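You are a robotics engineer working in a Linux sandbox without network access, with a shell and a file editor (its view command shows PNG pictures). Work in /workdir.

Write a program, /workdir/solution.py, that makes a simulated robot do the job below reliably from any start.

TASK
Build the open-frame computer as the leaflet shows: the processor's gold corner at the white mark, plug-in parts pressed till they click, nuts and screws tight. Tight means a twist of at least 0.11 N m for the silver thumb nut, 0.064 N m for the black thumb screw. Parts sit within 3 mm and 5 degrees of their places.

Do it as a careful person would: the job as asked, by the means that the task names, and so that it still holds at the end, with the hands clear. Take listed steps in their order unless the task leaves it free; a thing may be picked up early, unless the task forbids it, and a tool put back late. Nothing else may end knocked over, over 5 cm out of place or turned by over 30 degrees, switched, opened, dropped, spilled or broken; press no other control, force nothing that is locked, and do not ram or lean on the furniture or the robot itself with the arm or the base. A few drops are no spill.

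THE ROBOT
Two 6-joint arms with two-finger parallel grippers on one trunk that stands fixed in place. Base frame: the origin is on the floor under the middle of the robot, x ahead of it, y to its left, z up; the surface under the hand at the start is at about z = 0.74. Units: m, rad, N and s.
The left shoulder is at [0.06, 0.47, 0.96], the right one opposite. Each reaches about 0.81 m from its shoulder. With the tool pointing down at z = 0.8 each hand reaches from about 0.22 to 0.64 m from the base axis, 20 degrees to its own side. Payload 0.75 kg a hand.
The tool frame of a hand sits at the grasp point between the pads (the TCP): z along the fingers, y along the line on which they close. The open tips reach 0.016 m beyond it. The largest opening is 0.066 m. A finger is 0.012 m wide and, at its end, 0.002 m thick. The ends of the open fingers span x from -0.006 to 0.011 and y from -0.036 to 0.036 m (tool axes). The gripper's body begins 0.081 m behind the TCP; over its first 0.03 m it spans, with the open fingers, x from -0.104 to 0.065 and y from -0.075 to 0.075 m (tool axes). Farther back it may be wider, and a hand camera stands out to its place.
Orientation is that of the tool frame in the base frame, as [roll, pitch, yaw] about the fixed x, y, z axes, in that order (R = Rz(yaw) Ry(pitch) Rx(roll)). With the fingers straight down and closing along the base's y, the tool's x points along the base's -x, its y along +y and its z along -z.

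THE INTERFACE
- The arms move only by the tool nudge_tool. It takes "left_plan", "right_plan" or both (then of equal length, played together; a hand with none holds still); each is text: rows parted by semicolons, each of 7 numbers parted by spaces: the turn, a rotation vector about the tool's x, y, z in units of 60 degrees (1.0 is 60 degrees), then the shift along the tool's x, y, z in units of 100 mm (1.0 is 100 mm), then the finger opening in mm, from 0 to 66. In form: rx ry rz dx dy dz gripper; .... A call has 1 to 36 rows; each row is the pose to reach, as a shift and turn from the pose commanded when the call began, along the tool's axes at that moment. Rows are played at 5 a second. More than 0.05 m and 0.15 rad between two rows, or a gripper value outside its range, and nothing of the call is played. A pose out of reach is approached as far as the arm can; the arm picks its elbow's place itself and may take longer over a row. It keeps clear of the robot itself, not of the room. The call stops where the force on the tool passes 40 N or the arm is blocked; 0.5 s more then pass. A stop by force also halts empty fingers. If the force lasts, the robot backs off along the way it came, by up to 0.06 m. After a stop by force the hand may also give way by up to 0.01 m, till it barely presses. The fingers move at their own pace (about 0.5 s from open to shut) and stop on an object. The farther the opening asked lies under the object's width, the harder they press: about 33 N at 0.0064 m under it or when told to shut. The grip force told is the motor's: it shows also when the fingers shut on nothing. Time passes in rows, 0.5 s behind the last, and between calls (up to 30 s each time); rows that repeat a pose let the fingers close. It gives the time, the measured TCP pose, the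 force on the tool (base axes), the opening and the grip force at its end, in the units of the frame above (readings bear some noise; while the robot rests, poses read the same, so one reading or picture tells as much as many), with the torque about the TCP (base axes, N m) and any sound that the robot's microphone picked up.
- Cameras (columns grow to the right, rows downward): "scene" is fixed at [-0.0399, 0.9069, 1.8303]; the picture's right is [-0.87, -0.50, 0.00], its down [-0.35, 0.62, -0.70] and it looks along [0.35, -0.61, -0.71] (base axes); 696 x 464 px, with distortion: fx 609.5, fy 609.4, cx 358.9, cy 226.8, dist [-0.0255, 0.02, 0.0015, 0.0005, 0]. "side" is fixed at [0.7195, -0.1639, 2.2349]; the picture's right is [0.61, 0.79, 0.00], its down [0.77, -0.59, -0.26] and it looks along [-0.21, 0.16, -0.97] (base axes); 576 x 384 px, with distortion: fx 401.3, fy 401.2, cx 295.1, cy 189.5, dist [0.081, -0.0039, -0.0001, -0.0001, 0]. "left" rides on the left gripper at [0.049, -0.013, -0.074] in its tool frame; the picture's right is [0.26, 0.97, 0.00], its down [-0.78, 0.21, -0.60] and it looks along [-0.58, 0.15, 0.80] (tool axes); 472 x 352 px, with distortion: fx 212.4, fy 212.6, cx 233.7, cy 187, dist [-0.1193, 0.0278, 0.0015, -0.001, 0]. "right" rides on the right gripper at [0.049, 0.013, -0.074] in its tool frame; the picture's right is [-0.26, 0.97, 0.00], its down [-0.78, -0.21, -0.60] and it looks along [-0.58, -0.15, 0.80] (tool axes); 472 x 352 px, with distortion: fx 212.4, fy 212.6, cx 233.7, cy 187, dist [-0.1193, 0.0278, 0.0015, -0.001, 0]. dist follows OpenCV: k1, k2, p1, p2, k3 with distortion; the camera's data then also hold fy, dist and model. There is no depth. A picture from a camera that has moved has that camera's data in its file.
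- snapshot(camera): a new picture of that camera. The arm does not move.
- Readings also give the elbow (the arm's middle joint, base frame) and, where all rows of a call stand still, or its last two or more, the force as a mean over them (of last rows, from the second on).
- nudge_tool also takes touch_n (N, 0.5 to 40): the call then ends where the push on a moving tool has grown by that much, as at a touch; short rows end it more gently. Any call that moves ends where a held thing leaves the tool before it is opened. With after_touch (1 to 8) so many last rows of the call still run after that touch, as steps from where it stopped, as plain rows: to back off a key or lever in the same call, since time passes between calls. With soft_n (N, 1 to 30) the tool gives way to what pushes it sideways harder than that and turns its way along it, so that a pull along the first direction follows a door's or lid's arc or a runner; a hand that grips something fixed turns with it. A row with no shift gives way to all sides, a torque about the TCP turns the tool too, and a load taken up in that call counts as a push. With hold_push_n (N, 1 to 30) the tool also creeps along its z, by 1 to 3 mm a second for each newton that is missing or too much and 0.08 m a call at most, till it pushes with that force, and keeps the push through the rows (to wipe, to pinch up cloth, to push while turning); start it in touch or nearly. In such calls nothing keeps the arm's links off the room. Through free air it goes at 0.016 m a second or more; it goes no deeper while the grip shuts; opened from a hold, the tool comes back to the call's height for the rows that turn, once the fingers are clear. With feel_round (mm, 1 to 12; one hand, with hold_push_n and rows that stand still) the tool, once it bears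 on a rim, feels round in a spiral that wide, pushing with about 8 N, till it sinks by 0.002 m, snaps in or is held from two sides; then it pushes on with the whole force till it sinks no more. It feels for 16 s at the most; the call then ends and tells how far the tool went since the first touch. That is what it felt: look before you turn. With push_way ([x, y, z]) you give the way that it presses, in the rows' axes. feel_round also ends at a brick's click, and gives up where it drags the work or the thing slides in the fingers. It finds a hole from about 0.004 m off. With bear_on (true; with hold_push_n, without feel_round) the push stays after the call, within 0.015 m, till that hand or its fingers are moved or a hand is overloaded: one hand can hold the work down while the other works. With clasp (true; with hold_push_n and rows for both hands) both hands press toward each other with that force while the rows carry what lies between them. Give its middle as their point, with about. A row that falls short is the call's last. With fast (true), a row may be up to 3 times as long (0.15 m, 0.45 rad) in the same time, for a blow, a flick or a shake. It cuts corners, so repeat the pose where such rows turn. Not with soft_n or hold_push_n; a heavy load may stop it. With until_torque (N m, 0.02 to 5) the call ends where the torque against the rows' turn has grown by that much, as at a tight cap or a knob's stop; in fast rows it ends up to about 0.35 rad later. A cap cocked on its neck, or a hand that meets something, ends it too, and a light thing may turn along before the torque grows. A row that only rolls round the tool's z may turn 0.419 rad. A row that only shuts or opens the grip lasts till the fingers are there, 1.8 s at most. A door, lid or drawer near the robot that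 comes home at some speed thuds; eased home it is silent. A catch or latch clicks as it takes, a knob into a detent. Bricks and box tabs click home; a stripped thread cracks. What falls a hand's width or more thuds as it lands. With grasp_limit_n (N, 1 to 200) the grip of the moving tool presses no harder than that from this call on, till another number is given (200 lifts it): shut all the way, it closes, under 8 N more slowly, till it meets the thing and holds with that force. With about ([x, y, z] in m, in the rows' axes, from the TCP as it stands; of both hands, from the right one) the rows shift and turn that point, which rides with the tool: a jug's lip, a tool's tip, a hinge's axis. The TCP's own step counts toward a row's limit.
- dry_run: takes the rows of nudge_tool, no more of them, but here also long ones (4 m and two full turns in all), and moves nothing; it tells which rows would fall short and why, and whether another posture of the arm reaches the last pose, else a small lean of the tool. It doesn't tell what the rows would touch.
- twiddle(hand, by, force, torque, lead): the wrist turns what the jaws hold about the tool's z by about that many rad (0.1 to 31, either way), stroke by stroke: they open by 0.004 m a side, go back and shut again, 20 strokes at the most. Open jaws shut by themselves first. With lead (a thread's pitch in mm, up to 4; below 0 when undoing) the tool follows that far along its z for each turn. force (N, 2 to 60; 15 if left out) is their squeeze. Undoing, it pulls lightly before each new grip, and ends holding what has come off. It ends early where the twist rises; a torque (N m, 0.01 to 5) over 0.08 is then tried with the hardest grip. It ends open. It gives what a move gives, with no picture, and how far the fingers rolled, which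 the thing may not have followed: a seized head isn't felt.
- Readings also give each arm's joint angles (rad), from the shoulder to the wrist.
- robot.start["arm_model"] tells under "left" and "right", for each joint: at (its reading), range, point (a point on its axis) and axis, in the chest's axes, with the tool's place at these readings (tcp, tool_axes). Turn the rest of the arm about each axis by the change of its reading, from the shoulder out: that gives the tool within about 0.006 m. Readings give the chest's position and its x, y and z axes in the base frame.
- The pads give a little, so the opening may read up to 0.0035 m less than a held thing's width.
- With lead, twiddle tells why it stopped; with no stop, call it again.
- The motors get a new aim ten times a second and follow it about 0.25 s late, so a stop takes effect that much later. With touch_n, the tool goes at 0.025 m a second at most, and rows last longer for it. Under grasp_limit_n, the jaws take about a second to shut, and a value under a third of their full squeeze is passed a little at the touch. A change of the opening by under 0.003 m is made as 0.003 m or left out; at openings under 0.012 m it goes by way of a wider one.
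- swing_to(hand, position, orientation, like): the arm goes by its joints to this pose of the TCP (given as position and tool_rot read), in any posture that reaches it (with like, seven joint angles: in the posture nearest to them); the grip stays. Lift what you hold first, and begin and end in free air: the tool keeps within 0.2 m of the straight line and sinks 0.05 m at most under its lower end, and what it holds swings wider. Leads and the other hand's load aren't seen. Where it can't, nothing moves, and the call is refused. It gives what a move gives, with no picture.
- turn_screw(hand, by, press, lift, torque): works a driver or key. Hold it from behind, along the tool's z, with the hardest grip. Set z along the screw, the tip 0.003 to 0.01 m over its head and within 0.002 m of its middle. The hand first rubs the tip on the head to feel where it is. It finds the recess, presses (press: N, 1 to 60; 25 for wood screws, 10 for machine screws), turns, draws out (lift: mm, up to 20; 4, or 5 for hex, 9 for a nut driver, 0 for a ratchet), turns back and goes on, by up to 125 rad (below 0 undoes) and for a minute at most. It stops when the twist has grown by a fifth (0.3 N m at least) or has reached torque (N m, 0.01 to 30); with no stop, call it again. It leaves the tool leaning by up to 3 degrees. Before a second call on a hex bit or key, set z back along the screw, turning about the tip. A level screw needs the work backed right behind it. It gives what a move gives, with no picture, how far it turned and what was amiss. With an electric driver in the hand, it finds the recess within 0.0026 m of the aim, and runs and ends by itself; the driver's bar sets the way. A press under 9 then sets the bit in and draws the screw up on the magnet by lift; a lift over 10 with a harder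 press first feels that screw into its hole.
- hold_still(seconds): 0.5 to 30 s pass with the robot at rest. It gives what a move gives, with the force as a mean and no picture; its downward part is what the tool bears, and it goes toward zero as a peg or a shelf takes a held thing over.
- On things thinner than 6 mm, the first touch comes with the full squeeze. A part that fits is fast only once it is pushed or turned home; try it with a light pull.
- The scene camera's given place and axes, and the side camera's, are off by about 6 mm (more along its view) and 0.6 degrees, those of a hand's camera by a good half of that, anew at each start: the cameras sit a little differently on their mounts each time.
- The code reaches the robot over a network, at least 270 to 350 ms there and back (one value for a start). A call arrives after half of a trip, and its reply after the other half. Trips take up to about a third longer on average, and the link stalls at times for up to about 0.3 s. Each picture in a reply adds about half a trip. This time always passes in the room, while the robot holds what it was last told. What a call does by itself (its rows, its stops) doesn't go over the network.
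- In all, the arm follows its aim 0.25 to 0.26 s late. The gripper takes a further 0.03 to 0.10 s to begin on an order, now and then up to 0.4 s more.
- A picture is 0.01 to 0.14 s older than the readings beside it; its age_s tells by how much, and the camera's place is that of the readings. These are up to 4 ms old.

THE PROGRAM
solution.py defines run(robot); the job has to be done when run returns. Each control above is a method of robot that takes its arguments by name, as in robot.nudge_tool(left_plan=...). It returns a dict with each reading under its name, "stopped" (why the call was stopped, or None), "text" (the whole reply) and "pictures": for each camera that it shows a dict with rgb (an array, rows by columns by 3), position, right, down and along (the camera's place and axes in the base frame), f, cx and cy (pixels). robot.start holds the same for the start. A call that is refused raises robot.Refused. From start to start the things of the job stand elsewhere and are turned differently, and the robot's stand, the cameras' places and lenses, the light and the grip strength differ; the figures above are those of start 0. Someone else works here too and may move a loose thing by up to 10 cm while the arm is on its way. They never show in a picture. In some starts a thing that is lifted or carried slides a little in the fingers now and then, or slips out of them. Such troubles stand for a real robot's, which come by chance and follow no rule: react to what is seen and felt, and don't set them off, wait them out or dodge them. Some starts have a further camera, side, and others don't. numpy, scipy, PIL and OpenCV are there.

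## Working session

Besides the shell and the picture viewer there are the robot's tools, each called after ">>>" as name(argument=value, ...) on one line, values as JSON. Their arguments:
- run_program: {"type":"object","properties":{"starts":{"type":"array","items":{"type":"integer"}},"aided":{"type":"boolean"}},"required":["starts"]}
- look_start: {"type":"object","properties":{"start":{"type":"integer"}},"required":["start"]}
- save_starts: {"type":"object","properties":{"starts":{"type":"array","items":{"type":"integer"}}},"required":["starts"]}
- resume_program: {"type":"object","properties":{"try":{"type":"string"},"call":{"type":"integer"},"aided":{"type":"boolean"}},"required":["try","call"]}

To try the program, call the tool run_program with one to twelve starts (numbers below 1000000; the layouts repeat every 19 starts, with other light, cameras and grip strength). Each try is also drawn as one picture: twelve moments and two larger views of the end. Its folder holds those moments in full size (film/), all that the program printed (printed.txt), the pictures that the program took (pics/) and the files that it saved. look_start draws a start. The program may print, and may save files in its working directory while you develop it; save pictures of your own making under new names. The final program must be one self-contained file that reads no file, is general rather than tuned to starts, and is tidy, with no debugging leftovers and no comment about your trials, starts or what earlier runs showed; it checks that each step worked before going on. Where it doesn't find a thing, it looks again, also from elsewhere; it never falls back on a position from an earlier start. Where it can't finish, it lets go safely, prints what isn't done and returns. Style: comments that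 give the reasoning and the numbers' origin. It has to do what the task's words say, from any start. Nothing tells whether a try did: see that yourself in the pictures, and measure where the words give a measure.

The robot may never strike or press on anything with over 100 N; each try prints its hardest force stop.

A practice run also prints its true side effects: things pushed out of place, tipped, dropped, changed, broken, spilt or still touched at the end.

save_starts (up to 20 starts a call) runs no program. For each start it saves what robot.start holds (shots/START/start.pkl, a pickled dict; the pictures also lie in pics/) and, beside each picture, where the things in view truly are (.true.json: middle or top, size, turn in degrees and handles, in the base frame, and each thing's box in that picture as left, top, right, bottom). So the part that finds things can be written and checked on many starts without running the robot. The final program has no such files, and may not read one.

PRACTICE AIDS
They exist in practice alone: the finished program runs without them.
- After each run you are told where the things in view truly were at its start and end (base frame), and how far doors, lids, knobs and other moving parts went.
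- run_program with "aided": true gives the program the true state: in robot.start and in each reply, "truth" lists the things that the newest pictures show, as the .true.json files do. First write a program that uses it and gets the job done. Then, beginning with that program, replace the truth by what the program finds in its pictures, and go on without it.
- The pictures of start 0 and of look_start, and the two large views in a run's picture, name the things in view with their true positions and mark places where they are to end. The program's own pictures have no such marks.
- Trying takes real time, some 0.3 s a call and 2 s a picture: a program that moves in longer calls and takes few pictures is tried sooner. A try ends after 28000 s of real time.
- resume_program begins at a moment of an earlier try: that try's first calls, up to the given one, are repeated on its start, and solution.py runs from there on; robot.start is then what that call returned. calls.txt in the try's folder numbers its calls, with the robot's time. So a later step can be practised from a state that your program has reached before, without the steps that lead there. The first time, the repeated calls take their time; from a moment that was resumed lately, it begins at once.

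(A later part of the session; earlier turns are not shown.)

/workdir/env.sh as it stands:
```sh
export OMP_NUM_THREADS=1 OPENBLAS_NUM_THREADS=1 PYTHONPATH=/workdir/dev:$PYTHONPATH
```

```bash
cd /workdir; . ./env.sh; cat src/c_parts.py src/f_arm.py
```

```text
# ----------------------------------------------------------------------------------------------
# The things. Sizes (mm) are measured from close pictures. Each is drawn as it stands in the
# finished computer: x away from the robot, the cards' rail toward -y, the origin at its foot.
# ----------------------------------------------------------------------------------------------

def slot(length, inner, outer, top):
    """A white slot along y."""
    return fence('white', inner, length - 2, outer - inner, (18.7, top)) + box('grey', inner, length - 2, (18.7, 20.7))


def crosswise(solids):
    return [(points[:, [1, 0, 2]], material) for points, material in solids]


def bracket(y):
    """A card's metal end plate, and the tab on it whose screw hole lies at y."""
    return placed(box('metal', (-1.8, 18.2), (-9.5, 12.5), (104.5, 106)) + box('metal', (-1.8, 18.2), (12.5, 13.5), (8.4, 106))
                  + rod('black', (8.1, 0), 2.8, (104.4, 106.1), sides=12), (0, y, 0))


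def fan_housing(sides=24):
    """A square with a round hole, cut into convex pieces."""
    a = np.arange(sides + 1) * 2 * np.pi / sides
    way = np.c_[np.cos(a), np.sin(a)]
    inner, outer = way * 43.1 + (0, 46), way / np.abs(way).max(1, keepdims=True) * 46 + (0, 46)
    return sum((prism('white', [*inner[k:k + 2], *outer[k:k + 2]], (-12.5, 12.5), axis=0) for k in range(sides)), [])


def cradle(thickness):
    """Two posts that hold a card upright, and the bar that it stands on."""
    return (box('mat', (-7.2, -4.3), 6, (6, 43)) + box('mat', (thickness + 1, thickness + 4), 6, (6, 43))
            + box('mat', (-1, thickness), 6, (6, 19.7)))


# The frame's origin lies on the table under the middle of the processor's socket.
FRAME = Shape(
    box('metal', (-78.9, 183), (-139.8, 184.4), (0, 8.8)) + box('board', (-69.2, 173), (-101.4, 141.5), (10.4, 18.7))
    + box('grey', 23.5, 23.5, (18.7, 21.2)) + box('gold', 17.8, 17.8, (21.2, 21.4))
    + mirrored(box('white', (20.7, 23.6), (11.7, 23.6), (21.2, 24)) + box('white', (11.7, 20.7), (20.7, 23.6), (21.2, 24)), 0, 1)
    + mirrored(rod('metal', (0, 44), 5.4, (18.7, 23.6)) + rod('metal', (0, 44), 1.9, (23, 36.7), sides=12), 1)
    + prism('white', [(-39, 39), (-21.1, 39), (-39, 21.1)], (18.7, 18.9))
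    + placed(rod('white', (-43.9, 30), 2.8, (18.7, 23.8), sides=12) + box('grey', (-62.7, -52.7), (25, 35.1), (18.7, 23.8)),
             *[(0, -13 * k, 0) for k in range(7)])
    + placed(box('blue', 11.1, 39.6, (18.7, 21.3))
             + mirrored(box('black', 14.4, (41.2, 43.3), (18.7, 24.7))
                        + mirrored(box('black', (11.5, 14.4), (30, 41.2), (18.7, 24.7)), 0), 1), (53, 0, 0))
    + placed(slot(48, 2.8, 4.3, 25.8), (90, -8, 0)) + placed(slot(16.1, 2.8, 4.3, 25.8), (153, -39.8, 0))
    + placed(crosswise(slot(69.3, 2, 4.5, 24.7)) + mirrored(box('white', (67.2, 69.8), 1.2, (18.7, 33.9)), 0),
             (5, 92.2, 0), (5, 118.2, 0))
    + box('metal', (114.6, 155.1), (85.2, 125.2), (18.7, 23.3)) + box('metal', (-62, 44.9), (-102.7, -81.6), (18.7, 45.6))
    + placed(fence('black', 36.3, 4.7, 3.6, (9, 29.4)), (115, 166.1, 0))
    + box('metal', (67, 183), (-128.5, -106.7), (111.3, 123))
    + placed(box('metal', 5.7, 6.5, (9, 111.3)), (74, -117.6, 0), (176.8, -117.6, 0))
    + placed(rod('black', (0, -116.6), 2, (123, 123.1), sides=12), (98, 0, 0), (160.5, 0, 0))
    + placed(rod('white', (0, 0), 3.4, (18.7, 19.2), sides=12), *itertools.product((-62.8, 69.8, 166.7), (-69.8, 135.1), [0])))

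LEFT_TRAY = Shape(
    box('mat', 150, 115, (0, 6)) + placed(box('mat', 12, 12, (6, 14)), (-115, 55, 0))
    + placed(fence('mat', 13.8, 47.6, 2.2, (6, 17.2)), (10, 50, 0)) + placed(fence('mat', 17.8, 18.5, 2, (6, 13)), (114.5, 50, 0))
    + placed(fence('mat', 36.5, 4.8, 2, (6, 26.4)), (100, -75, 0))
    + placed(mirrored(box('mat', 14.5, (41.5, 43.5), (6, 9)) + mirrored(box('mat', (12.5, 14.5), (31, 41.5), (6, 9)), 0), 1), (-55, 55, 0))
    + placed(fence('mat', 68.8, 1.8, 1.8, (6, 15.2)), (-50, -40, 0), (-50, -88, 0)))

RIGHT_TRAY = Shape(
    box('mat', 150, 115, (0, 6)) + placed(box('mat', 11.8, 34.8, (6, 17)), (-115.8, -55, 0))
    + placed(rod('mat', (0, 0), 1.6, (6, 13.5), sides=8), (-120, 85, 0), (-120, 35, 0))
    + placed(box('mat', 16, 30, (6, 14)), (-50, 45, 0))
    + placed(cradle(12.6), (20.1, -59.8, 0), (20.1, 25.5, 0)) + placed(cradle(33.9), (90.6, -56.9, 0), (90.6, 82.8, 0)))

PROCESSOR = Shape(
    box('board', 20, 20, (0, 1.8)) + prism('gold', [(-20, 20), (-20, 10), (-10, 20)], (0.5, 1.9))
    + prism('metal', [(17.1, 17.1), (17.1, -17.1), (-17.1, -17.1), (-17.1, 10.4), (-10.4, 17.1)], (1.6, 5)))

SOCKET_FRAME = Shape(mirrored(box('red', (18.5, 27), 55, (0, 6)), 0)
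                     + mirrored(box('red', 18.5, (18.5, 55), (0, 6)) + rod('black', (0, 44), 2.6, (5, 6.1), sides=12), 1))

NUT = Shape(rod('metal', (0, 0), 8.9, (4, 14)) + rod('metal', (0, 0), 5.1, (0.1, 4), end_radius=8.9)
            + rod('black', (0, 0), 2, (0, 14.1), sides=12))

SHIELD = Shape(box('gold', 11, 40, (0, 5.5)) + placed(box('gold', 1, 40, (5.5, 13)), *[(5 * k, 0, 0) for k in range(-2, 3)]))

MEMORY = Shape(box('board', 66.6, 0.8, (0, 35.3)) + box('navy', 62.1, 3.5, (9.4, 39.3)) + box('white', 51, 3.4, (39.3, 39.5)))

COOLER = Shape(
    box('fins', 22, 46, (34, 119)) + box('grey', 22, 46, (119, 120.5)) + box('copper', 17, 17, (0, 12))
    + placed(mirrored(rod('copper', (0, 26), 3, (120.5, 122), sides=12) + rod('copper', (0, 26), 2.8, (22.6, 34), sides=8)
                      + prism('copper', [(14, 12), (15.2, 10.5), (28.8, 22.6), (23.2, 24.6)], (-2.8, 2.8), axis=0), 1),
             (-11, 0, 0), (0, 0, 0), (11, 0, 0))
    + mirrored(box('black', (-51, -12), (46.5, 49.5), (28, 63)) + box('black', (-51, -22), (36, 46.5), (28, 31))
               + box('black', (-51, -49), (39, 46.5), (31, 63)), 1))

FAN = Shape(fan_housing() + rod('white', (0, 46), 16.9, (-11.3, 12.5), axis=0) + rod('sky', (0, 46), 42, (-6.2, 2.5), axis=0))

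SOUND_CARD = Shape(bracket(-76.8) + box('teal', (-2.8, -0.8), (-57.4, 47.9), (16.7, 79)) + box('gold', 0.85, 12.5, (0, 8.6))
                   + box('black', 0.8, (-63.3, 49.6), (8.6, 80.5)) + box('teal', (0.8, 12.4), (-60.6, 49.6), (13, 80.5)))

GRAPHICS_CARD = Shape(
    bracket(-108.6) + box('orange', (-3, -0.8), (-89.4, 74.6), (16.8, 104.8)) + box('black', 0.8, (-95.1, 75.5), (8.6, 106))
    + box('orange', (0.8, 33.6), (-92.2, 75.5), (12.8, 105.5)) + box('gold', 0.85, 45, (0, 8.6))
    + rod('black', (0, 59.3), 39.9, (30, 33.7), axis=0, sides=24) + rod('orange', (0, 59.3), 15.3, (30, 33.9), axis=0))

SCREW = Shape(rod('black', (0, 0), 6.8, (13.4, 23)) + rod('black', (0, 0), 4, (9.4, 13.4), sides=12)
              + rod('metal', (0, 0), 1.9, (0.2, 9.4), sides=12))

DISK = Shape(box('purple', 35, 3.5, (0, 100)) + box('white', 27.6, 3.6, (37.2, 88.5)))

# Two bystanders that are tall enough to be in the way: an A3 sheet that leans back by 30 degrees, and a cloth.
LEAFLET = Shape(prism('white', [(0, 0), (148, 257), (152, 255), (150, 0)], (-212, 212), axis=1))
CLOTH = Shape(rod('teal', (0, 0), 105, (0, 45)) + rod('teal', (0, 0), 105, (45, 90), end_radius=60))

# In the base frame: the table, and the beam over its edge that the arms stand on, with their two pedestals.
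TABLE_TOP = Shape(box('wood', (170, 1050), 800, (700, 740)))
STAND = Shape(box('hand', (-50, 183), 640, (769, 836))
              + mirrored(rod('hand', (60, 470), 110, (832, 850)) + rod('hand', (60, 470), 65, (850, 990)), 1))
# What the robot itself keeps a hand out of, going by its readings. It is mapped with dry runs; 8 mm are added for a wobble.
KEEP_OFF = Shape(box('hand', (-50, 184), 640, (769, 836))
                 + mirrored(rod('hand', (60, 470), 116, (832, 915), end_radius=90) + rod('hand', (60, 470), 90, (915, 1000)), 1))

# The hand in its tool frame; the finger is drawn shut, on the +y side.
FINGER = ([(np.array([(-1.1, 0, 16), (9.3, 0, 16), (-1.1, 0.2, 16), (9.3, 0.2, 16), (-22.9, 6, -45), (26.5, 6, -45),
                      (20.6, 28.7, -45), (-19, 28.7, -45)]), 'hand')]
          + rod('hand', (16.7, -51.4), 11.5, (6.1, 24.7), axis=1) + box('hand', (-23, 22), (6.5, 25), (-81, -45)))
TIP = Z * 16 * MM
PAD = box('hand', (-6, 10), (0, 3), (8, 16))
BODY = Shape(box('hand', (-20, 25), 76, (-104, -80)) + box('hand', (25, 68), 30, (-100, -70))
             + box('hand', (-32, 17), 22, (-130, -82)) + box('hand', (-110, -32), 27, (-138, -95))
             + rod('hand', (0, 0), 33, (-230, -130), sides=8))


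@functools.lru_cache(maxsize=8)
def fingers(opening_mm):
    return Shape(mirrored(placed(FINGER, (0, opening_mm / 2, 0)), 1))


# hand is the hand's pose in the part's frame as it shuts, carried the same once the part is off the table.
# In a shove the fingers do not shut at all, but only bear on the part in this direction.
Grip = collections.namedtuple('Grip', 'hand carried width price shove', defaults=(np.zeros(3),))


def pinch(point, across, width, way=-Z, swing=45, beyond=6, price=0.0):
    """Grips on a point (mm) that close along across, and come along way or up to swing degrees off it.

    The tips reach beyond mm past the point.
    """
    grips = []
    for angle, side in itertools.product(np.arange(-swing, swing + 1, 7.5), (1, -1)):
        y, z = side * unit(across), turn(unit(across) * angle * DEG) @ unit(way)
        hand = pose(np.c_[np.cross(y, z), y, z], np.array(point) * MM) @ at(0, 0, beyond - 16)
        if beyond == 0:  # Then it is the corners of a leaning hand's tips that come down to the point.
            hand = moved(hand, -unit(way) * max(np.array([-6, 6]) * (hand[:3, 0] @ unit(way))) * MM)
        grips.append(Grip(hand, hand, width * MM, price + (angle / 40) ** 2))
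    return grips


def repeated(grips, turns):
    """The grips, carried over to other sides of a part."""
    return [grip._replace(hand=hand, carried=hand) for grip in grips for hand in turns @ grip.hand]


def round_grips(height, width, beyond, length):
    """Grips on the thick end of a nut or screw: when it stands, upright or on its head, and to 5.2 mm under its axis when it lies.

    Beside a wall a finger may only find room nearer to the thin end, with the hand leaning away, or at the two ends.
    """
    return (repeated(pinch((0, 0, height), X, width, swing=30, beyond=beyond), pose(rz(np.arange(0, 180, 15))))
            + repeated(pinch((0, 0, length - 5.5), X, width, swing=30, beyond=0, price=1), pose(rz(np.arange(0, 180, 30))))
            + pinch((0, 0, length - 1.8), Y, width, Z, 52.5, 0) + pinch((5.2, 0, height), Y, width, X, 60, 0)
            + pinch((5.2, 0, height - 3), Y, width, X, 45, 0, 1)
            + repeated(pinch((2.8, 0, height), Y, width, X, 45, 0, 1.5), pose(rz(np.array([-20, 20]))))
            + [grip for aside in (-2.5, 0, 2.5) for grip in pinch((5.2, aside, length / 2), Z, length, X, 15, 0, 2 + abs(aside) / 3)])


def dangling(point, centre, across, width, ways, beyond, leans=(0,), price=1.0):
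    """Grips so far from the centre of mass that the part swings down under them when it is lifted.

    On a thin tab the hand may also lean out of its plane.
    """
    down = np.subtract(centre, point) * (1 - np.abs(across))
    hung = itertools.cycle(pinch(point, across, width, down, 0, beyond))
    grips = zip((grip for way in ways for grip in pinch(point, across, width, way, 45, beyond, price)), hung)
    return [Grip(turned(grip.hand, grip.hand[:3, 0] * lean * DEG, np.array(point) * MM), last.hand, grip.width,
                 grip.price + (lean / 15) ** 2) for grip, last in grips for lean in leans]


class Part:
    """A kind of thing.

    rests are its own directions that may point up when it lies loose, stands those in which it
    may be set down to change the grip, and likes the turns that leave it as it was.
    """

    def __init__(self, shape, mass=0.0, rests=(Z,), stands=(Z,), centre=None, grips=(), likes=(), round=False):
        self.shape, self.mass, self.loose, self.round = shape, mass, mass > 0, round
        self.rests, self.stands, self.grips = np.array(rests), stands, grips
        self.centre = shape.centre if centre is None else np.array(centre) * MM
        self.likes = np.array([np.eye(4), *(turned(np.eye(4), w, shape.centre) for w in likes)])

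    def cloud(self):
        return self.shape.cloud(max(3 * MM, self.shape.radius / 11))


HALF_TURN, QUARTER_TURNS = [Z * np.pi], X * np.pi / 2 * np.arange(4)[:, None]
PARTS = {
    'frame': Part(FRAME), 'left tray': Part(LEFT_TRAY), 'right tray': Part(RIGHT_TRAY),
    'leaflet': Part(LEAFLET), 'cloth': Part(CLOTH, round=True),
    'processor': Part(PROCESSOR, 0.03, grips=pinch((0, 0, 3), X, 34.2, beyond=0) + pinch((0, 0, 3), Y, 34.2, beyond=0)),
    'socket frame': Part(SOCKET_FRAME, 0.03, grips=pinch((0, 0, 3), X, 54, beyond=4) + pinch((0, 0, 1.4), X, 54, beyond=0, price=1),
                         likes=HALF_TURN),
    'nut': Part(NUT, 0.02, stands=(Z, -X), centre=(0, 0, 8), grips=round_grips(8.8, 17.4, 4, 14), round=True),
    'heat shield': Part(SHIELD, 0.03, (Z, X), grips=pinch((0, 0, 3.5), X, 22, beyond=0), likes=HALF_TURN),
    'memory': Part(MEMORY, 0.04, (Z, Y), (), grips=pinch((0, 0, 28), Y, 7, beyond=10), likes=HALF_TURN),
    'cooler': Part(COOLER, 0.3, (unit([0.89, 0, -0.45]), Z, Y, -Y, -X, -Z, unit([0.64, 0, 0.77])), (Y, -Y, -Z, Z), (0, 0, 68),
                   pinch((0, 0, 100), X, 44, beyond=12) + pinch((0, 0, 50), X, 44, Z, 30, 12, 0.5)
                   + pinch((0, 20, 84), X, 44, -Y, 45, 12, 0.5) + pinch((0, -20, 84), X, 44, Y, 45, 12, 0.5)
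                   + dangling((0, 0, 5), (0, 0, 68), Y, 34, [unit([-1, 0, 0.5])], 5)),
    # A fan that lies flat is too wide for the hand, and is taken by the wall of its housing.
    'fan': Part(FAN, 0.08, (Z, X, -X), (Z, Y, -Z, -Y), likes=QUARTER_TURNS[1:], grips=repeated(
        pinch((0, 0, 88), X, 25, beyond=4) + pinch((5, 0, 90.5), Z, 3, -X, 30, 0, 1) + pinch((-7, 0, 90.5), Z, 3, X, 30, 0, 1),
        turned(np.eye(4), QUARTER_TURNS, FAN.centre))),
    'sound card': Part(SOUND_CARD, 0.1, (Z, X, -X, -Y), (-Y,), (5, -10, 48), pinch((4.8, -5, 64), X, 15.2, beyond=12)
                       + dangling((8.5, -77.5, 105.2), (5, -10, 48), Z, 1.5, [X, -X], 5, (-20, 0, 20))),
    'graphics card': Part(GRAPHICS_CARD, 0.3, (X, -X, Z, -Y, unit([1, 0, 1]), unit([-1, 0, 1]), unit([-1, 0, 2])), (-Y,), (15, -10, 58),
                          pinch((15.3, -8, 85), X, 36.6, beyond=12) + pinch((15.3, -32, 82), X, 36.6, beyond=12, price=0.5)
                          + dangling((8.5, -109.3, 105.2), (15, -10, 58), Z, 1.5, [X, -X], 5, (-20, 0, 20))
                          + dangling((8.5, -114.5, 105.2), (15, -10, 58), Z, 1.5, [X, -X], 5, (-20, 0, 20), 2)),
    'screw': Part(SCREW, 0.01, stands=(-X,), centre=(0, 0, 17), round=True,
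                  grips=round_grips(18, 14, 3, 23) + pinch((5.2, 0, 2), Y, 3.8, X, 45, 0, 0.5)),
    'disk': Part(DISK, 0.06, (Z, Y), (), grips=pinch((0, 0, 82), Y, 7, beyond=12), likes=HALF_TURN)}


# ----------------------------------------------------------------------------------------------
# An arm: its kinematics, where its hand truly is, and how to make its soft joints go somewhere.
# ----------------------------------------------------------------------------------------------

class Trouble(Exception):
    """A step did not work."""


class Stopped(Trouble):
    """A move ended early."""


class Link:
    """Passes calls on to the robot. It keeps track of the catches heard to take (1) or let go (-1), and of parts that slip out."""

    def __init__(self, robot):
        self.robot, self.start, self.catches, self.slips = robot, robot.start, [], 0

    def call(self, control, **arguments):
        try:
            reply = getattr(self.robot, control)(**arguments)
        except self.robot.Refused as refusal:
            raise Trouble(f'the robot refused a move: {refusal}') from refusal
        self.catches += [-1 if sound == 'pop' else 1 for sound in re.findall('snap|click|pop', str(reply.get('heard')))]
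        self.slips += 'left the tool' in str(reply.get('stopped'))
        return reply

    def clicked(self, since):
        return self.catches[since:][-1:] == [1]


class Arm:
    # From robot.start['arm_model']: the upper arm is 0.3 m long with a 0.0595 m crank, the forearm
    # 0.3 m, and the TCP lies 0.2 m beyond the wrist. The joints are waist, shoulder, elbow, forearm
    # roll, wrist bend and wrist roll.
    UPPER, CRANK, FORE, HAND = np.hypot(0.0595, 0.3), np.arctan2(0.0595, 0.3), 0.3, 0.2
    OPEN = 66 * MM
    # Their ranges, less a margin; the elbow and the wrist are also kept from going straight.
    LOW = np.array([-1.9, -1.7, 0.5, -2.95, 0.25, -2.95])
    HIGH = np.array([1.9, 1.15, 2.9, 2.95, 2.1, 2.95])
    # Measured on the joints (rad): how far each gives for 1 N m, and the half width of its friction.
    # The signs let the joints' shares of a wobble largely cancel at the hand.
    GIVE = np.array([9, 7, 9, 25, 22, 55]) * 1e-3
    FRICTION = np.array([8, 18, -18, -10, 10, -10]) * 1e-3
    # Fitted to the rest positions across the workspace: each joint's sag for the upper arm, forearm and hand.
    SAG = np.array([[0, 52, 0, 0, 0, 0], [0, 43, 37, 0, 0, 0], [0, 3, 4, 8.5, 6.7, 0]]) * 1e-3

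    def __init__(self, link, side, belief):
        self.link, self.side, self.belief = link, side, belief
        self.sign = 1 if side == 'left' else -1
        self.shoulder = np.array([0.06, 0.47 * self.sign, 0.96])
        self.held, self.grasp, self.slips, self.reply = None, 0, 0, link.start
        self.q = self.ik(self.reading())
        self.width, self.opening = link.start[side + '_width'], self.OPEN
        # The readings are off mainly by a steady angle at each joint; the rest changes with the posture.
        self.offsets = belief.new(np.zeros(6), np.diag((np.array([1.2, 1.2, 1.2, 2.5, 1.8, 2.5]) * DEG) ** 2))
        self.rest = belief.new(np.zeros(6), REST)
        self.mount = belief.new(inv(self.reading()) @ camera_pose(link.start['pictures'][side]), spread(3, 0.4))
        self.command = self.fk(self.q - self.sag(self.q))

    def links(self, q):
        """For joint angles: the turns of the waist, the forearm, the rolled forearm and the tool; the elbow, the wrist."""
        q = np.moveaxis(q, -1, 0)
        waist = spin(2, q[0])
        fore = waist @ spin(1, q[1] + q[2])
        rolled = fore @ spin(2, q[3])
        elbow = self.shoulder + (waist @ spin(1, q[1] + self.CRANK))[..., 2] * self.UPPER
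        return waist, fore, rolled, rolled @ spin(1, q[4]) @ spin(2, q[5]), elbow, elbow + fore[..., 2] * self.FORE

    def fk(self, q):
        *_, tool, _, wrist = self.links(q)
        return pose(tool, wrist + tool[..., 2] * self.HAND)

    def ik(self, T):
        """The elbow-up posture; a pose out of reach gets a straight elbow, which is outside LOW."""
        w = T[..., :3, 3] - T[..., :3, 2] * self.HAND - self.shoulder
        bend = np.arccos(np.clip(((w ** 2).sum(-1) - self.UPPER ** 2 - self.FORE ** 2) / (2 * self.UPPER * self.FORE), -1, 1))
        heading = np.arctan2(w[..., 1], w[..., 0])
        lean = (np.arctan2(np.hypot(w[..., 0], w[..., 1]), w[..., 2])
                - np.arctan2(self.FORE * np.sin(bend), self.UPPER + self.FORE * np.cos(bend)))
        M = (spin(2, heading) @ spin(1, lean + bend)).swapaxes(-1, -2) @ T[..., :3, :3]
        return np.stack([heading, lean - self.CRANK, bend + self.CRANK, np.arctan2(M[..., 1, 2], M[..., 0, 2]),
                         np.arccos(np.clip(M[..., 2, 2], -1, 1)), np.arctan2(M[..., 2, 1], -M[..., 2, 0])], -1)

    def jacobian(self, q):
        waist, fore, rolled, tool, elbow, wrist = self.links(q)
        axes = np.array([Z, waist[:, 1], waist[:, 1], fore[:, 2], rolled[:, 1], tool[:, 2]])
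        levers = wrist + tool[:, 2] * self.HAND - [self.shoulder, self.shoulder, elbow, wrist, wrist, wrist]
        return np.vstack([np.cross(axes, levers).T, axes.T])

    def leeway(self, q):
        return np.minimum(q - self.LOW, self.HIGH - q).min(-1)

    def reading(self):
        return pose(Rotation.from_euler('xyz', self.reply[self.side + '_tool_rot']).as_matrix(),
                    self.reply[self.side + '_position'])

    def hand_at(self, q):
        """Where the hand truly is when the joints read q."""
        return changed(self.fk(q + self.offsets.value), self.rest.value)

    def joints_for(self, hand):
        return self.ik(changed(hand, -self.rest.value)) - self.offsets.value

    @property
    def hand(self):
        return self.hand_at(self.q)

    @property
    def tip(self):
        return apply(self.hand, TIP)

    @property
    def force(self):
        return np.array(self.reply[self.side + '_contact_force'])

    def errors(self, q):
        """How the hand's true pose depends on the filter's errors."""
        return self.jacobian(q) @ self.offsets.J + self.rest.J

    def carried(self, estimate, q):
        """The same for something that rides with the hand."""
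        R = self.hand_at(q)[:3, :3]
        return lever(R @ estimate.value[:3, 3]) @ self.errors(q) + both(R) @ estimate.J

    def take(self, reply):
        """Takes in new readings. The unsteady part of the error is a new one after some 0.15 m or 0.6 rad."""
        before, self.reply = self.fk(self.q), reply
        self.q, self.width = self.ik(self.reading()), reply[self.side + '_width']
        step = change(before, self.reading())
        kept = np.exp(-norm(step[:3]) / 0.15 - norm(step[3:]) / 0.6)
        self.belief.redefine(self.rest, self.rest.value * kept, self.rest.J * kept, REST * (1 - kept ** 2))
        if self.held:
            self.belief.loosen(self.held.estimate, spread(0.5, 0.7) * (1 - kept))

    def sag(self, q):
        """How far the joints rest beyond their command, under the weight of the arm and of what it holds."""
        *_, tool, elbow, wrist = self.links(q)
        J = self.jacobian(q)
        moments = np.cross([elbow - self.shoulder, wrist - elbow, tool[:, 2]], -Z) @ J[3:]
        sag = (self.SAG * moments).sum(0)
        if self.held:
            weight = -Z * 9.81 * self.held.part.mass
            arm = tool @ apply(self.held.estimate.value, self.held.part.centre)
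            sag += self.GIVE * (J.T @ np.r_[weight, np.cross(arm, weight)])
        return sag

    def wobbling(self, rows, size, fade=6):
        """The rows with a wobble that fades out after them. It shakes each joint to the middle of its friction."""
        sizes = np.r_[np.ones(len(rows)), 1 - np.arange(1, fade + 1) / fade] * size
        return [*rows, *[rows[-1]] * fade] + self.FRICTION * (sizes * (-1) ** np.arange(len(sizes)))[:, None]

    def resync(self, share=1.0):
        """After a wobble in free air the joints rest at their command plus the sag, which tells what the command is."""
        self.command = changed(self.command, share * change(self.command, self.fk(self.q - self.sag(self.q))))

    def play(self, joints, opening=None, **options):
        """Sends commanded joint angles as rows, 36 to a call."""
        self.opening = self.opening if opening is None else opening
        poses = [self.command]
        for T in self.fk(np.array(joints)):
            back = change(T, poses[-1])
            count = 1 + int(max(norm(back[:3]) / 0.049, norm(back[3:]) / 0.148))  # the longest row allowed
            poses += list(changed(T, np.arange(count)[::-1, None] / count * back))
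        for first in range(1, len(poses), 36):
            steps = inv(self.command) @ np.array(poses[first:first + 36])
            self.send(turn_of(steps[:, :3, :3]), steps[:, :3, 3], **options)

    def roll(self, angle, opening, step=0.41, **options):
        """Brings the fingers to an opening, then turns the wrist alone, by up to step in a row."""
        self.opening = opening
        turns = np.linspace(0, angle, int(abs(angle) / step) + 2)[:, None] * Z
        self.send(turns, 0 * turns, **options)

    def send(self, turns, shifts, **options):
        rows = np.c_[turns / (60 * DEG), shifts / 0.1, [round(self.opening / MM, 2)] * len(turns)]
        plan = '; '.join(' '.join(f'{number:.6f}' for number in row) for row in rows)
        self.take(self.link.call('nudge_tool', **{self.side + '_plan': plan}, **options))
        self.command = self.command @ pose(turn(turns[-1]), shifts[-1])
        stopped = self.reply['stopped'] or self.reply.get(self.side + ' hand out of reach, approached as far as the arm can')
        if stopped:  # Then the robot holds the arm where it is.
            self.command = self.fk(self.q - self.sag(self.q))
            raise Stopped(stopped)
        if self.held and self.opening <= self.grasp and not self.holds():
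            raise Trouble(f'the {self.held.kind} has slipped out')

    def holds(self):
        """Whether the fingers are still on what they took. For something as thin as a tab, the opening does not tell."""
        return self.width > self.grasp - 3.5 * MM if self.grasp > 4 * MM else self.slips == self.link.slips

    def hover(self):
        """Asks for just the pose that the arm is in, so that it pushes on nothing."""
        self.play([self.q - self.sag(self.q)])
```

```bash
cd /workdir; . ./env.sh; cat src/g_bench.py src/h_moves.py; cat src/z_run.txt; cat dev/x7.py dev/wrap.py dev/build.py
```

```text
# ----------------------------------------------------------------------------------------------
# The bench: what lies where, as the hands' cameras have seen it.
# ----------------------------------------------------------------------------------------------

class Thing:
    """Its estimate is a pose in the tool frame while an arm holds it, on its base once it is built in, else in the base frame."""

    def __init__(self, name, belief):
        self.name, self.kind, self.estimate = name, name.rstrip(' 12'), belief.new(np.eye(4), 0)
        self.part, self.found, self.arm, self.base = PARTS[self.kind], False, None, None
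        self.tried = []  # the poses from which a hand has reached for it
        self.spots = []  # where it was last planned to be set down on its way
        self.misfits = 0  # how often it has not been seen where it should be

    @property
    def T(self):
        return (self.arm.hand if self.arm else self.base.T if self.base else np.eye(4)) @ self.estimate.value

    @property
    def J(self):
        if self.base:
            R = self.base.T[:3, :3]
            return lever(R @ self.estimate.value[:3, 3]) @ self.base.J + both(R) @ self.estimate.J
        return self.arm.carried(self.estimate, self.arm.q) if self.arm else self.estimate.J

    @property
    def centre(self):
        return apply(self.T, self.part.centre)


class Bench:
    def __init__(self, robot):
        self.link, self.belief = Link(robot), Filter()
        self.arms = [Arm(self.link, side, self.belief) for side in ('left', 'right')]
        names = [kind + number for kind in PARTS for number in ((' 1', ' 2') if kind in ('nut', 'memory', 'screw') else ('',))]
        self.things = {name: Thing(name, self.belief) for name in names}

    def other(self, arm):
        return self.arms[arm is self.arms[0]]

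    def view(self, arm, picture=None):
        view = View(picture or self.link.call('snapshot', camera=arm.side)['pictures'][arm.side])
        view.arm, view.q, view.postures = arm, arm.q, [(each, each.q, each.width) for each in self.arms]
        return self.refresh(view)

    def refresh(self, view):
        """Gives a view the latest poses: of its camera, and of every known shape but its own hand's body."""
        view.T = view.arm.hand_at(view.q) @ view.arm.mount.value
        view.scene = {'table': (TABLE_TOP, np.eye(4)), 'stand': (STAND, np.eye(4))}
        view.scene.update({name: (thing.part.shape, thing.T) for name, thing in self.things.items() if thing.found})
        for arm, q, width in view.postures:
            view.scene[arm.side + ' fingers'] = (fingers(round(width / MM * 2) / 2), arm.hand_at(q))
            if arm is not view.arm:
                view.scene['other hand'] = (BODY, arm.hand_at(q))
        return view

    def fit(self, view, name, J):
        """Fits a shape whose pose has the errors J; returns the fit and the means to take it into the filter."""
        T = self.refresh(view).scene[name][1]
        carry = lever(T[:3, 3] - view.T[:3, 3])
        J = J - carry @ view.arm.carried(view.arm.mount, view.q)
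        # The filter no longer holds the unsteady error of a hand that has moved on since the picture.
        cov = self.belief.doubt(J) + FIT + (0 if view.q is view.arm.q else 2 * carry @ REST @ carry.T)
        fit = Fit(view, name, T, cov)
        return fit, lambda: self.belief.update(J, cov, change(T, fit.T), fit.info)

    def track(self, thing, view, least=0.16):
        """Corrects a thing's pose by a view, if it fits there; returns the fit."""
        fit, accept = self.fit(view, thing.name, thing.J)
        if fit.quality > least:
            accept()
        return fit

    def calibrate(self, arm):
        """The open fingers in a hand's own pictures tell how its camera sits, which may be 15 mm off along its view.

        Only their outline is to count: the brighter of two pictures gives a light ground, and their dark hollows are filled in.
        """
        picture = self.link.call('snapshot', camera=arm.side)['pictures'][arm.side]
        rgb = np.maximum(picture['rgb'], self.link.start['pictures'][arm.side]['rgb'])
        view = self.view(arm, {**picture, 'rgb': np.maximum(rgb, np.uint8(np.percentile(rgb.max(2), 20)))})
        before, results = self.belief.saved(), []
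        for ahead in (0, -7, 7, -14, 14):
            arm.mount.value = arm.mount.value @ at(0, 0, ahead)
            fit, accept = self.fit(view, arm.side + ' fingers', arm.errors(view.q))
            if fit.quality > 0.15:
                accept()
            results.append((fit.quality, self.belief.saved()))
            self.belief.restore(before)
        self.note('calibrate', [quality for quality, _ in results])
        self.belief.restore(max(results, key=lambda result: round(result[0], 2))[1])

    def put(self, thing, T, cov, J=None):
        """Says where a loose thing is."""
        thing.found, thing.base = True, None
        self.belief.redefine(thing.estimate, T, thing.estimate.J * 0 if J is None else J, cov)

    def put_on(self, thing, base, local, cov):
        """Says where a thing sits on its base; from here on it moves with that."""
        self.put(thing, local, cov)
        thing.base = base


# ----------------------------------------------------------------------------------------------
# Moving about: what is free, a way there, and rows that the soft joints follow closely.
# ----------------------------------------------------------------------------------------------

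LIMB = Shape(rod('hand', (0, 0), 38, (-30, 330), sides=8))


@functools.lru_cache(maxsize=8)
def hand_cloud(opening_mm):
    """Points on the hand, each with the room that it needs: the fingertips none, the far parts more."""
    finger = Shape(FINGER + PAD)
    tip, root = finger.cloud(2.2 * MM), finger.cloud(8 * MM)
    one = np.vstack([tip[tip[:, 2] > 0], root[root[:, 2] <= 0]]) + Y * opening_mm / 2 * MM
    points = np.vstack([one, one * [1, -1, 1], BODY.cloud(22 * MM)])
    return points, np.clip(-points[:, 2] * 0.06, 0, 8 * MM)


def effort(q):
    """A price for a posture: the arm is clumsy with a nearly straight elbow or wrist, and near its limits."""
    leeway = np.minimum(q - Arm.LOW, Arm.HIGH - q)
    return np.where(leeway.min(-1) > 0, np.exp(-np.maximum(leeway, 0) / 0.25) @ [1, 1, 1.5, 1, 1.5, 1], np.inf)


def travel(a, b):
    """About how many seconds lie between two postures."""
    return (np.abs(b - a) * [2.2, 2, 1.6, 1.4, 1.4, 1.4]).max(-1)


class Mover(Bench):
    SAFE = 20 * MM  # the room kept on the way, where the ends allow it: a moving hand strays by a centimetre or more

    def __init__(self, robot):
        super().__init__(robot)
        self.floor = TABLE + 0.15  # nothing on the bench is taller; lowered once the bench has been seen

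    def obstacles(self, arm, skip=(), other=True):
        found = [(STAND, np.eye(4))] + [(t.part.shape, t.T) for t in self.things.values() if t.found and t.arm is not arm and t not in skip]
        if other:
            other = self.other(arm)
            *_, elbow, wrist = other.links(other.q)
            found += [(BODY, other.hand), (fingers(round(other.width / MM)), other.hand),
                      *((LIMB, pose(aligning(Z, b - a), a)) for a, b in ((other.shoulder, elbow), (elbow, wrist)))]
        return found

    def rooms(self, points, needs, obstacles):
        """For the table, the walls and each obstacle: the least gap to each set of points, less what each point needs."""
        count, flat = points.shape[1], points.reshape(-1, 3).astype(np.float32)
        needs, rooms = np.broadcast_to(needs, count), np.full((len(obstacles) + 2, len(points)), Shape.REACH)
        rooms[0] = (points[..., 2] - needs).min(1) - self.floor
        rooms[1] = 0.635 - (np.abs(points[..., 1]) + needs).max(1)  # There may be a wall beyond the ends of the stand.
        for room, (shape, T) in zip(rooms[2:], obstacles):
            corners = apply(T, shape.outline)
            low, high = corners.min(0) - Shape.REACH, corners.max(0) + Shape.REACH
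            near = np.nonzero(flat[:, 2] < high[2])[0]
            near = near[((flat[near] > low) & (flat[near] < high)).all(1)]
            if len(near):
                np.minimum.at(room, near // count, shape.gap(apply(inv(T), flat[near])) - needs[near % count])
        return rooms

    def hand_rooms(self, arm, q, opening, obstacles, load=None):
        """The same for the arm in each of these postures; load is more points that ride with the hand."""
        points, needs = hand_cloud(round(opening / MM))
        if load is not None:
            points, needs = np.vstack([points, load]), np.r_[needs, np.zeros(len(load))]
        hands = arm.hand_at(q)
        points = apply(hands, points)
        nearest = np.argmin(points[..., 0].min(1))
        obstacles = [*obstacles, (KEEP_OFF, hands[nearest] @ inv(arm.fk(q[nearest])))]
        *_, elbow, wrist = arm.links(q)
        forearm = elbow[:, None] + np.linspace(0.3, 1, 8)[:, None] * (wrist - elbow)[:, None]
        # The hand must also miss its own upper arm.
        upper = (elbow - arm.shoulder)[:, None]
        offset = points[:, ::4] - arm.shoulder
        along = np.clip((offset * upper).sum(2, keepdims=True) / arm.UPPER ** 2, 0, 1)
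        return np.vstack([np.minimum(self.rooms(points, needs, obstacles), self.rooms(forearm, 0, obstacles) * 3 - 60 * MM),
                          np.linalg.norm(offset - along * upper, axis=2).min(1) - 60 * MM])

    def path_rooms(self, arm, path):
        if arm.held:
            return self.hand_rooms(arm, path, arm.width, self.obstacles(arm), apply(arm.held.estimate.value, arm.held.part.cloud))
        return self.hand_rooms(arm, path, arm.opening, self.obstacles(arm))

    @staticmethod
    def through(postures, seconds=0.06):
        """Postures close together along straight lines in the joints."""
        return np.vstack([postures[:1]] + [np.linspace(a, b, int(travel(a, b) / seconds) + 2)[1:]
                                           for a, b in zip(postures, postures[1:])])

    def is_free(self, arm, postures, end_rooms, safe):
        """Near its ends a way may come as close to a thing as the end itself does."""
        for seconds in (0.35, 0.06):
            path = self.through(postures, seconds)
            gone = np.r_[0, np.cumsum(travel(path[:-1], path[1:]))]
            gained = np.maximum(np.array([gone, gone[-1] - gone]) - 0.25, 0) * 1.5 * safe
            wanted = np.minimum((end_rooms[..., None] + gained).min(1) - 2 * MM, safe)
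            if (self.path_rooms(arm, path) < wanted).any():
                return False
        return True

    def rising(self, arm, q):
        """Postures 2 cm apart that take the hand up: aslant where something is close, and inward as far as the reach calls for."""
        heights, T = np.arange(0, 0.21, 0.02)[:, None, None], arm.fk(q)
        inward = unit((arm.shoulder - T[:3, 3]) * [1, 1, 0]) * np.arange(0, 0.2, 0.005)[:, None]
        best = None
        for slant in (0 * X, *(rz(np.arange(0, 360, 45)) @ X / 2), *(rz(np.arange(0, 360, 45)) @ X)):
            options = arm.ik(moved(T, Z * heights + slant * np.minimum(heights, 0.06) + inward))
            way = [q, *(np.clip(o[np.argmax(o[:, 2] > arm.LOW[2])], arm.LOW, arm.HIGH) for o in options[1:])]
            rooms = self.path_rooms(arm, self.through(way[:6], 0.06)).min(0, initial=12 * MM)
            if best is None or rooms[1:].min() + rooms.mean() > best[0]:
                best = rooms[1:].min() + rooms.mean(), way
            if (np.diff(rooms) > -0.5 * MM).all():
                break
        return best[1]

    def route(self, arm, goal):
        """Postures to pass on a free way to the goal: straight, else over the top, else by a random detour."""
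        end_rooms = self.path_rooms(arm, np.array([arm.q, goal]))
        if self.is_free(arm, [arm.q, goal], end_rooms, self.SAFE):
            return [arm.q, goal]
        ups, downs = self.rising(arm, arm.q), self.rising(arm, goal)
        ways = [ups[:a + 1] + downs[b::-1] for a, b in itertools.product((0, 2, 4, 6, 10), repeat=2)]
        ways.sort(key=lambda way: travel(np.array(way[:-1]), np.array(way[1:])).sum())
        for a, b in RANDOM.integers(11, size=(40, 2)):
            middle = (ups[a] + downs[b]) / 2 + RANDOM.normal(size=6) * [0.4, 0.3, 0.3, 0.5, 0.4, 0.5]
            ways.append([*ups[:a + 1], np.clip(middle, arm.LOW, arm.HIGH), *downs[b::-1]])
        for safe, way in itertools.product((self.SAFE, self.SAFE / 2, self.SAFE / 4, 0), ways):
            if self.is_free(arm, way, end_rooms, safe):
                return way
        raise Trouble('no free way for the arm')

    def follow(self, arm, path, speeds, wobble=0):
        """Plays a fine path at these speeds (m a row). Each joint is led by its friction in the way that it goes."""
        poses = arm.fk(path)
        shift = np.linalg.norm(np.diff(poses[:, :3, 3], axis=0), axis=1)
        angle = np.linalg.norm(turn_of(poses[1:, :3, :3] @ poses[:-1, :3, :3].swapaxes(1, 2)), axis=1)
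        time = np.maximum(np.maximum(shift / speeds, angle / np.minimum(0.11, speeds * 6)), travel(path[:-1], path[1:]) / 0.25)
        time = np.r_[0, np.cumsum(time + 1e-6)]
        ticks = np.linspace(0, time[-1], int(time[-1]) + 2)
        rows = np.stack([np.interp(ticks, time, joint) for joint in path.T], 1)
        lead = np.tanh(np.diff(rows, axis=0) / 1.5e-3) * np.abs(arm.FRICTION) * 0.75
        rows = [q - arm.sag(q) for q in rows[1:]]
        if wobble:
            rows = arm.wobbling(rows, wobble)
        else:
            rows = [*(rows + lead), rows[-1] + lead[-1], rows[-1]]
        arm.play(rows)

    def go(self, arm, goal, opening=None):
        """To a posture by a free way, slower where there is little room."""
        arm.opening = opening or arm.opening
        path = self.through(self.route(arm, goal))
        self.follow(arm, path, np.clip(self.path_rooms(arm, path).min(0)[1:] * 1.5, 10 * MM, 36 * MM))

    def rise(self, arm):
        self.follow(arm, self.through(self.rising(arm, arm.q)[:3]), 10 * MM)

    def park(self, arm):
        """Folds an arm up over its own end of the bench."""
        goal = np.array([0.0, -0.55, 1.9, 0.0, 1.5, 0.0])
        if travel(arm.q, goal) > 0.1:
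            self.go(arm, goal)

    def clear_for(self, arm, *places):
        """Takes the other arm away if it is near these places."""
        other = self.other(arm)
        if not other.held and min(norm((other.hand[:3, 3] - place)[:2]) for place in places) < 0.33:
            self.park(other)

    def note(self, *words):
        pass

    def slide(self, arm, hand, speed=12 * MM, wobble=0):
        """Takes the hand straight to a pose."""
        step = change(arm.hand, hand)
        shares = np.linspace(0, 1, 3 + int(norm(step[:3]) / (4 * MM) + norm(step[3:]) / 0.03))
        path = arm.joints_for(changed(arm.hand, shares[:, None] * step))
        if arm.leeway(path).min() < -0.15:
            raise Trouble('a straight move is out of reach')
        self.follow(arm, path, speed, wobble)

    def viewpoint(self, arm, target, distance, elevations=(75, 60, 45), points=None, price=None, skip=None, avoid=()):
        """A posture that shows the target in the half of the picture that the fingers leave free."""
        azimuth, elevation, roll = (a.ravel() * DEG for a in np.meshgrid(np.arange(0, 360, 20), elevations, np.arange(0, 360, 20)))
        R = spin(2, azimuth) @ spin(1, np.pi / 2 + elevation) @ spin(2, roll)
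        cameras = pose(R @ aligning([0, -0.25, 1], Z), target - R[..., 2] * distance)
        q = arm.joints_for(cameras @ inv(arm.mount.value))
        cost = effort(q) + 0.3 * travel(arm.q, q) + 0.3 * (elevations[0] * DEG - elevation) + (price(cameras) if price else 0)
        obstacles, best = self.obstacles(arm, [skip]), None
        order = np.argsort(cost)[:np.isfinite(cost).sum()]
        for first in range(0, len(order), 30):
            batch = order[first:first + 30]
            for k in batch[self.hand_rooms(arm, q[batch], arm.OPEN, self.obstacles(arm) + list(avoid)).min(0) > 15 * MM]:
                hidden = 0 if points is None else self.hidden(cameras[k, :3, 3], points, obstacles)
                if best is None or cost[k] + 4 * hidden < best[0]:
                    best = cost[k] + 4 * hidden, q[k]
            if best and (best[0] < cost[batch[-1]] or first > 200):
                break
        if best is None:
            raise Trouble('no place to look from')
        return best[1]

    @staticmethod
    def hidden(eye, points, obstacles):
        """The share of the points that an eye cannot see."""
        covered = np.zeros(len(points), bool)
        for shape, T in obstacles:
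            hit, depth, *_ = shape.cast(apply(inv(T), eye), (points - eye) @ T[:3, :3])
            covered[hit[depth < 0.96]] = True
        return covered.mean()


def run(robot):
    builder, left = Builder(robot), list(STEPS)
    try:
        builder.survey()
        while left:
            builder.install(left[0])
            left.pop(0)
        builder.check_catches()
        print('The computer is built.')
    except Trouble as trouble:
        print(f'Not finished: {trouble}.' + (' Not fitted: ' + ', '.join(step.name for step in left) + '.') * bool(left))
    finally:
        builder.finish()
class X7(Builder):
    def report(B, word, step):
        super().report(word, step)
        if word in ('let go', 'DONE'): tell(B, step.name.rstrip(' 12').replace('heat ', ''))
    def shove(B, thing, leg):
        tell(B, thing.kind); super().shove(thing, leg); B.glance(leg.arm); tell(B, thing.kind)
SKIP = json.load(open('/workdir/dev/skip.json'))
def run(robot):
    B = make(X7, robot); t0 = time.time(); failed = []
    try:
        if not B.label: B.survey(); B.mark('surveyed')
    except Exception as e:
        B.note('FAILED survey', traceback.format_exc()[-700:]); return
    B.note('not found', [k for k, t in B.things.items() if not t.found])
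    names = [s.name for s in STEPS]
    for step in STEPS[names.index(B.label) + 1 if B.label in names else 0:]:
        if str(START) in SKIP and not any(w in step.name for w in SKIP[str(START)].split()): continue
        if step.base in failed: continue
        B.note('STEP', step.name); t1 = B.tap.t; B.tap.cap = t1 + SKIP.get('cap', 700)
        try: B.install(step)
        except Exception as e:
            B.note('FAILED', step.name, repr(e)[:150] if isinstance(e, Trouble) else traceback.format_exc()[-900:]); failed.append(step.name)
            try:
                if not isinstance(e, Trouble): B.recover(B.things[step.name])
                B.finish()
            except Exception as e: B.note('FAILED finish', traceback.format_exc()[-900:]); break
            if len(failed) > 2: break
        B.tap.cap = 1e9; B.mark(step.name); B.note('TOOK', step.name, B.tap.t - t1, 'real', time.time() - t0, 'cpu', time.process_time())
    B.note('END', failed, B.link.catches); B.finish(); print('failed:', failed)


# ---- development wrapper ----
import pickle, os, time, traceback, glob, json
START = int(os.getcwd().split('start')[-1].split('_')[0]) if 'start' in os.getcwd() else -1
def fmt(w):
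    if isinstance(w, (float, np.floating)): return '%.3g' % w
    if isinstance(w, (list, tuple, np.ndarray)): return '[' + ' '.join(fmt(x) if not isinstance(x, (float, np.floating)) else '%g' % round(float(x), 3 if np.abs(np.array(w, float)).max() < 1 else 1) for x in w) + ']'
    return str(w)
class Tap:
    def __init__(s, robot):
        s.robot, s.start, s.n, s.t = robot, robot.start, 0, robot.start['t']
        s.log = open('log.txt', 'w'); s.calls = open('calls.pkl', 'wb'); s.Refused = getattr(robot, 'Refused', Exception); s.truth = {}
    cap = 1e9
    def __getattr__(s, name):
        def call(**kw):
            if s.t > getattr(s, 'cap', 1e9): s.cap = 1e9; raise TimeoutError('step cap')
            r = getattr(s.robot, name)(**kw); s.n += 1; s.t = r.get('t') or s.t; s.last = r
            for t in r.get('truth') or []:
                if isinstance(t, dict): s.truth.setdefault(t['name'], []).append((s.t, t))
            extra = [l for l in r.get('text', '').split('\n') if l and not l.startswith(('t:', 'left', 'right', 'chest', 'stops so far'))]
            if name != 'snapshot' and (extra or r.get('stopped')): s.say('  *', name, r.get('stopped'), ' / '.join(extra)[:400])
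            pickle.dump((s.n, name, kw, {k: v for k, v in r.items() if k != 'pictures'}), s.calls); s.calls.flush()
            return r
        return call
    def say(s, *w): s.log.write('%d %.0f ' % (s.n, s.t) + ' '.join(fmt(x) for x in w) + '\n'); s.log.flush()
def snapshot_state(B):
    return dict(catches=list(B.link.catches), slips=B.link.slips, belief=B.belief.saved(), floor=B.floor, clutter=np.packbits(B.clutter > 0) if hasattr(B, 'clutter') else None, things={k: (t.found, t.arm and t.arm.side, {'_base': t.base and t.base.name} | {a: b for a, b in vars(t).items() if a not in ('estimate', 'arm', 'found', 'part', 'base')}) for k, t in B.things.items()},
                arms=[{a: b for a, b in vars(arm).items() if isinstance(b, (np.ndarray, float, int))} for arm in B.arms])
def restore_state(B, st):
    B.belief.restore(st['belief']); B.floor = st['floor']; B.link.catches = list(st.get('catches', [])); B.link.slips = st.get('slips', 0)
    if st.get('clutter') is not None: B.clutter = np.unpackbits(st['clutter'])[:np.prod(MAP.SHAPE)].reshape(MAP.SHAPE).astype(np.float32)
    for arm, d in zip(B.arms, st['arms']): vars(arm).update(d); arm.held = None
    for k, (f, side, d) in st['things'].items():
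        t = B.things[k]; vars(t).update(d); t.found = f; t.arm = side and B.arms[side == 'right']
        t.base = B.things.get(d.get('_base')); vars(t).pop('_base', None)
        if t.arm: t.arm.held = t
def make(cls, robot):
    tap = Tap(robot); resumed = robot.start['t'] > 0; os.makedirs('/workdir/states', exist_ok=True)
    if resumed: tap.start = pickle.load(open(f'/workdir/shots/{START % 19}/start.pkl', 'rb'))
    class Dev(cls):
        def note(s, *w): tap.say(*w)
        def view(s, arm, picture=None):
            picture = picture or s.link.call('snapshot', camera=arm.side)['pictures'][arm.side]
            pickle.dump(dict(n=tap.n, side=arm.side, pic=picture, state=snapshot_state(s)), views); views.flush()
            return super().view(arm, picture)
        def mark(s, label):
            s.fingers_to(s.arms[0], s.arms[0].opening, 1)
            pickle.dump((label, snapshot_state(s)), open(f'/workdir/states/{START}_{tap.t:.1f}.pkl', 'wb')); tap.say('MARK', label)
    views = open('views.pkl', 'wb'); B = Dev(tap); B.label = None; B.tap = tap
    if resumed:
        f = min(glob.glob(f'/workdir/states/{START}_*.pkl'), key=lambda f: abs(float(f.split('_')[-1][:-4]) - robot.start['t']))
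        B.label, st = pickle.load(open(f, 'rb')); restore_state(B, st); tap.say('resumed', f, B.label)
        for arm in B.arms: arm.reply = robot.start
    return B
def small_truth(B, kind):
    ts = [t for f in glob.glob(f'/workdir/shots/{START % 19}/pics/*.true.json') for t in json.load(open(f))['things'] if 'thumb ' + kind in t['name']]
    ts = list({tuple(t['centre']): t for t in ts}.values())
    new = [(tt, t) for k, v in B.tap.truth.items() if 'thumb ' + kind in k for tt, t in v]
    if new:
        last = max(tt for tt, t in new); now = [t for tt, t in new if tt == last]
        if len(now) == 2: ts = now
        else:
            B.known = getattr(B, 'known', {}); old = B.known.get(kind, ts)
            k = int(np.argmin([norm(np.array(o['centre']) - now[0]['centre']) for o in old])); ts = [now[0], old[1 - k]]
        B.known = {**getattr(B, 'known', {}), kind: ts}
    return sorted((t for t in ts if abs(t['centre'][1] - B.things['frame'].T[1, 3]) > .13 and t['centre'][2] < .78), key=lambda t: (t['tilt'], t['centre'][1]))
def tell(B, word):
    for k, v in B.tap.truth.items():
        if word in k:
            for tt, t in v[-2:]:
                if tt == v[-1][0]: B.note('   truth', k, tt, t['centre'], t['yaw'], t['tilt'], t['foot_top_z'])
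def self_shift(B):
    t = [v for k, v in B.tap.truth.items() if k == 'card holder'][0][-1][1]
    return np.r_[B.things['right tray'].T[:2, 3] - t['centre'][:2], 0]
"""concatenate the sources into one module"""
import sys,glob,types
def text(files): return ''.join(open(f).read() for f in files)
def load(upto='z'):
    m=types.ModuleType('S'); 
    for f in sorted(glob.glob('/workdir/src/*.py')):
        if f.split('/')[-1][0]<=upto: exec(compile(open(f).read(),f,'exec'),m.__dict__)
    return m
if __name__=='__main__':
    open('/workdir/solution.py','w').write(text(sorted(glob.glob('/workdir/src/*.py'))+sys.argv[1:]))
    import ast,builtins
    src=open('/workdir/solution.py').read(); tree=ast.parse(src); known=set(dir(builtins)); attrs=set()
    for n in ast.walk(tree):
        if isinstance(n,(ast.FunctionDef,ast.ClassDef)): known.add(n.name); attrs.add(n.name)
        elif isinstance(n,ast.Name) and not isinstance(n.ctx,ast.Load): known.add(n.id); attrs.add(n.id)
        elif isinstance(n,ast.arg): known.add(n.arg)
        elif isinstance(n,ast.alias): known.add((n.asname or n.name).split('.')[0])
        elif isinstance(n,ast.ExceptHandler) and n.name: known.add(n.name)
        elif isinstance(n,ast.Attribute) and not isinstance(n.ctx,ast.Load): attrs.add(n.attr)
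    for n in ast.walk(tree):
        if isinstance(n,ast.Name) and n.id not in known: print('UNDEFINED',n.id,n.lineno)
        if isinstance(n,ast.Attribute) and isinstance(n.value,ast.Name) and n.value.id in('self','arm','thing') and n.attr not in attrs: print('NO ATTR',n.attr,n.lineno)
    print(src.count('\n'),'lines')
```

```bash
cd /workdir; . ./env.sh; cat dev/lg.sh; for s in 176 188 184; do grep -n "STEP screw\|TOOK screw\|FAILED" runs/030_start$s/log.txt; done
```

```text
#!/bin/bash
# lg.sh RUN START FROM TO [all]
f=runs/0$1_start$2/log.txt
if [ -z "$5" ]; then cut -c1-175 $f | awk -v a=$3 -v b=$4 '$1>=a && $1<=b' | grep -v " fits \| looked \| refit \| seek \| MARK "; else cut -c1-175 $f | awk -v a=$3 -v b=$4 '$1>=a && $1<=b'; fi
627:786 2021 FAILED memory 2 Trouble('the memory could not be fitted')
948:1166 2879 STEP screw 1
1030:1285 3207 TOOK screw 1 328 real 5.71e+03 cpu 332
1031:1285 3207 STEP screw 2
1219:1607 4108 FAILED screw 2                  ~~~~~~~~~~^^^^^^^^
1239:1612 4120 TOOK screw 2 913 real 6.87e+03 cpu 543
343:465 1491 FAILED nut 2 Trouble('the nut could not be fitted')
653:827 2301 STEP screw 1
773:986 2736 TOOK screw 1 435 real 5.1e+03 cpu 820
774:986 2736 STEP screw 2
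945:1297 3641 FAILED screw 2 6 * MM))
964:1303 3652 TOOK screw 2 916 real 6.67e+03 cpu 1.14e+03
694:848 2118 STEP screw 1
765:950 2405 TOOK screw 1 287 real 4.57e+03 cpu 331
766:950 2405 STEP screw 2
1021:1310 3305 FAILED screw 2 bda: backed(thing.T @ grip, depth + 5 * MM), loose, 2.5 * MM, 5 * MM, 2)
1039:1316 3316 TOOK screw 2 912 real 5.89e+03 cpu 430
```

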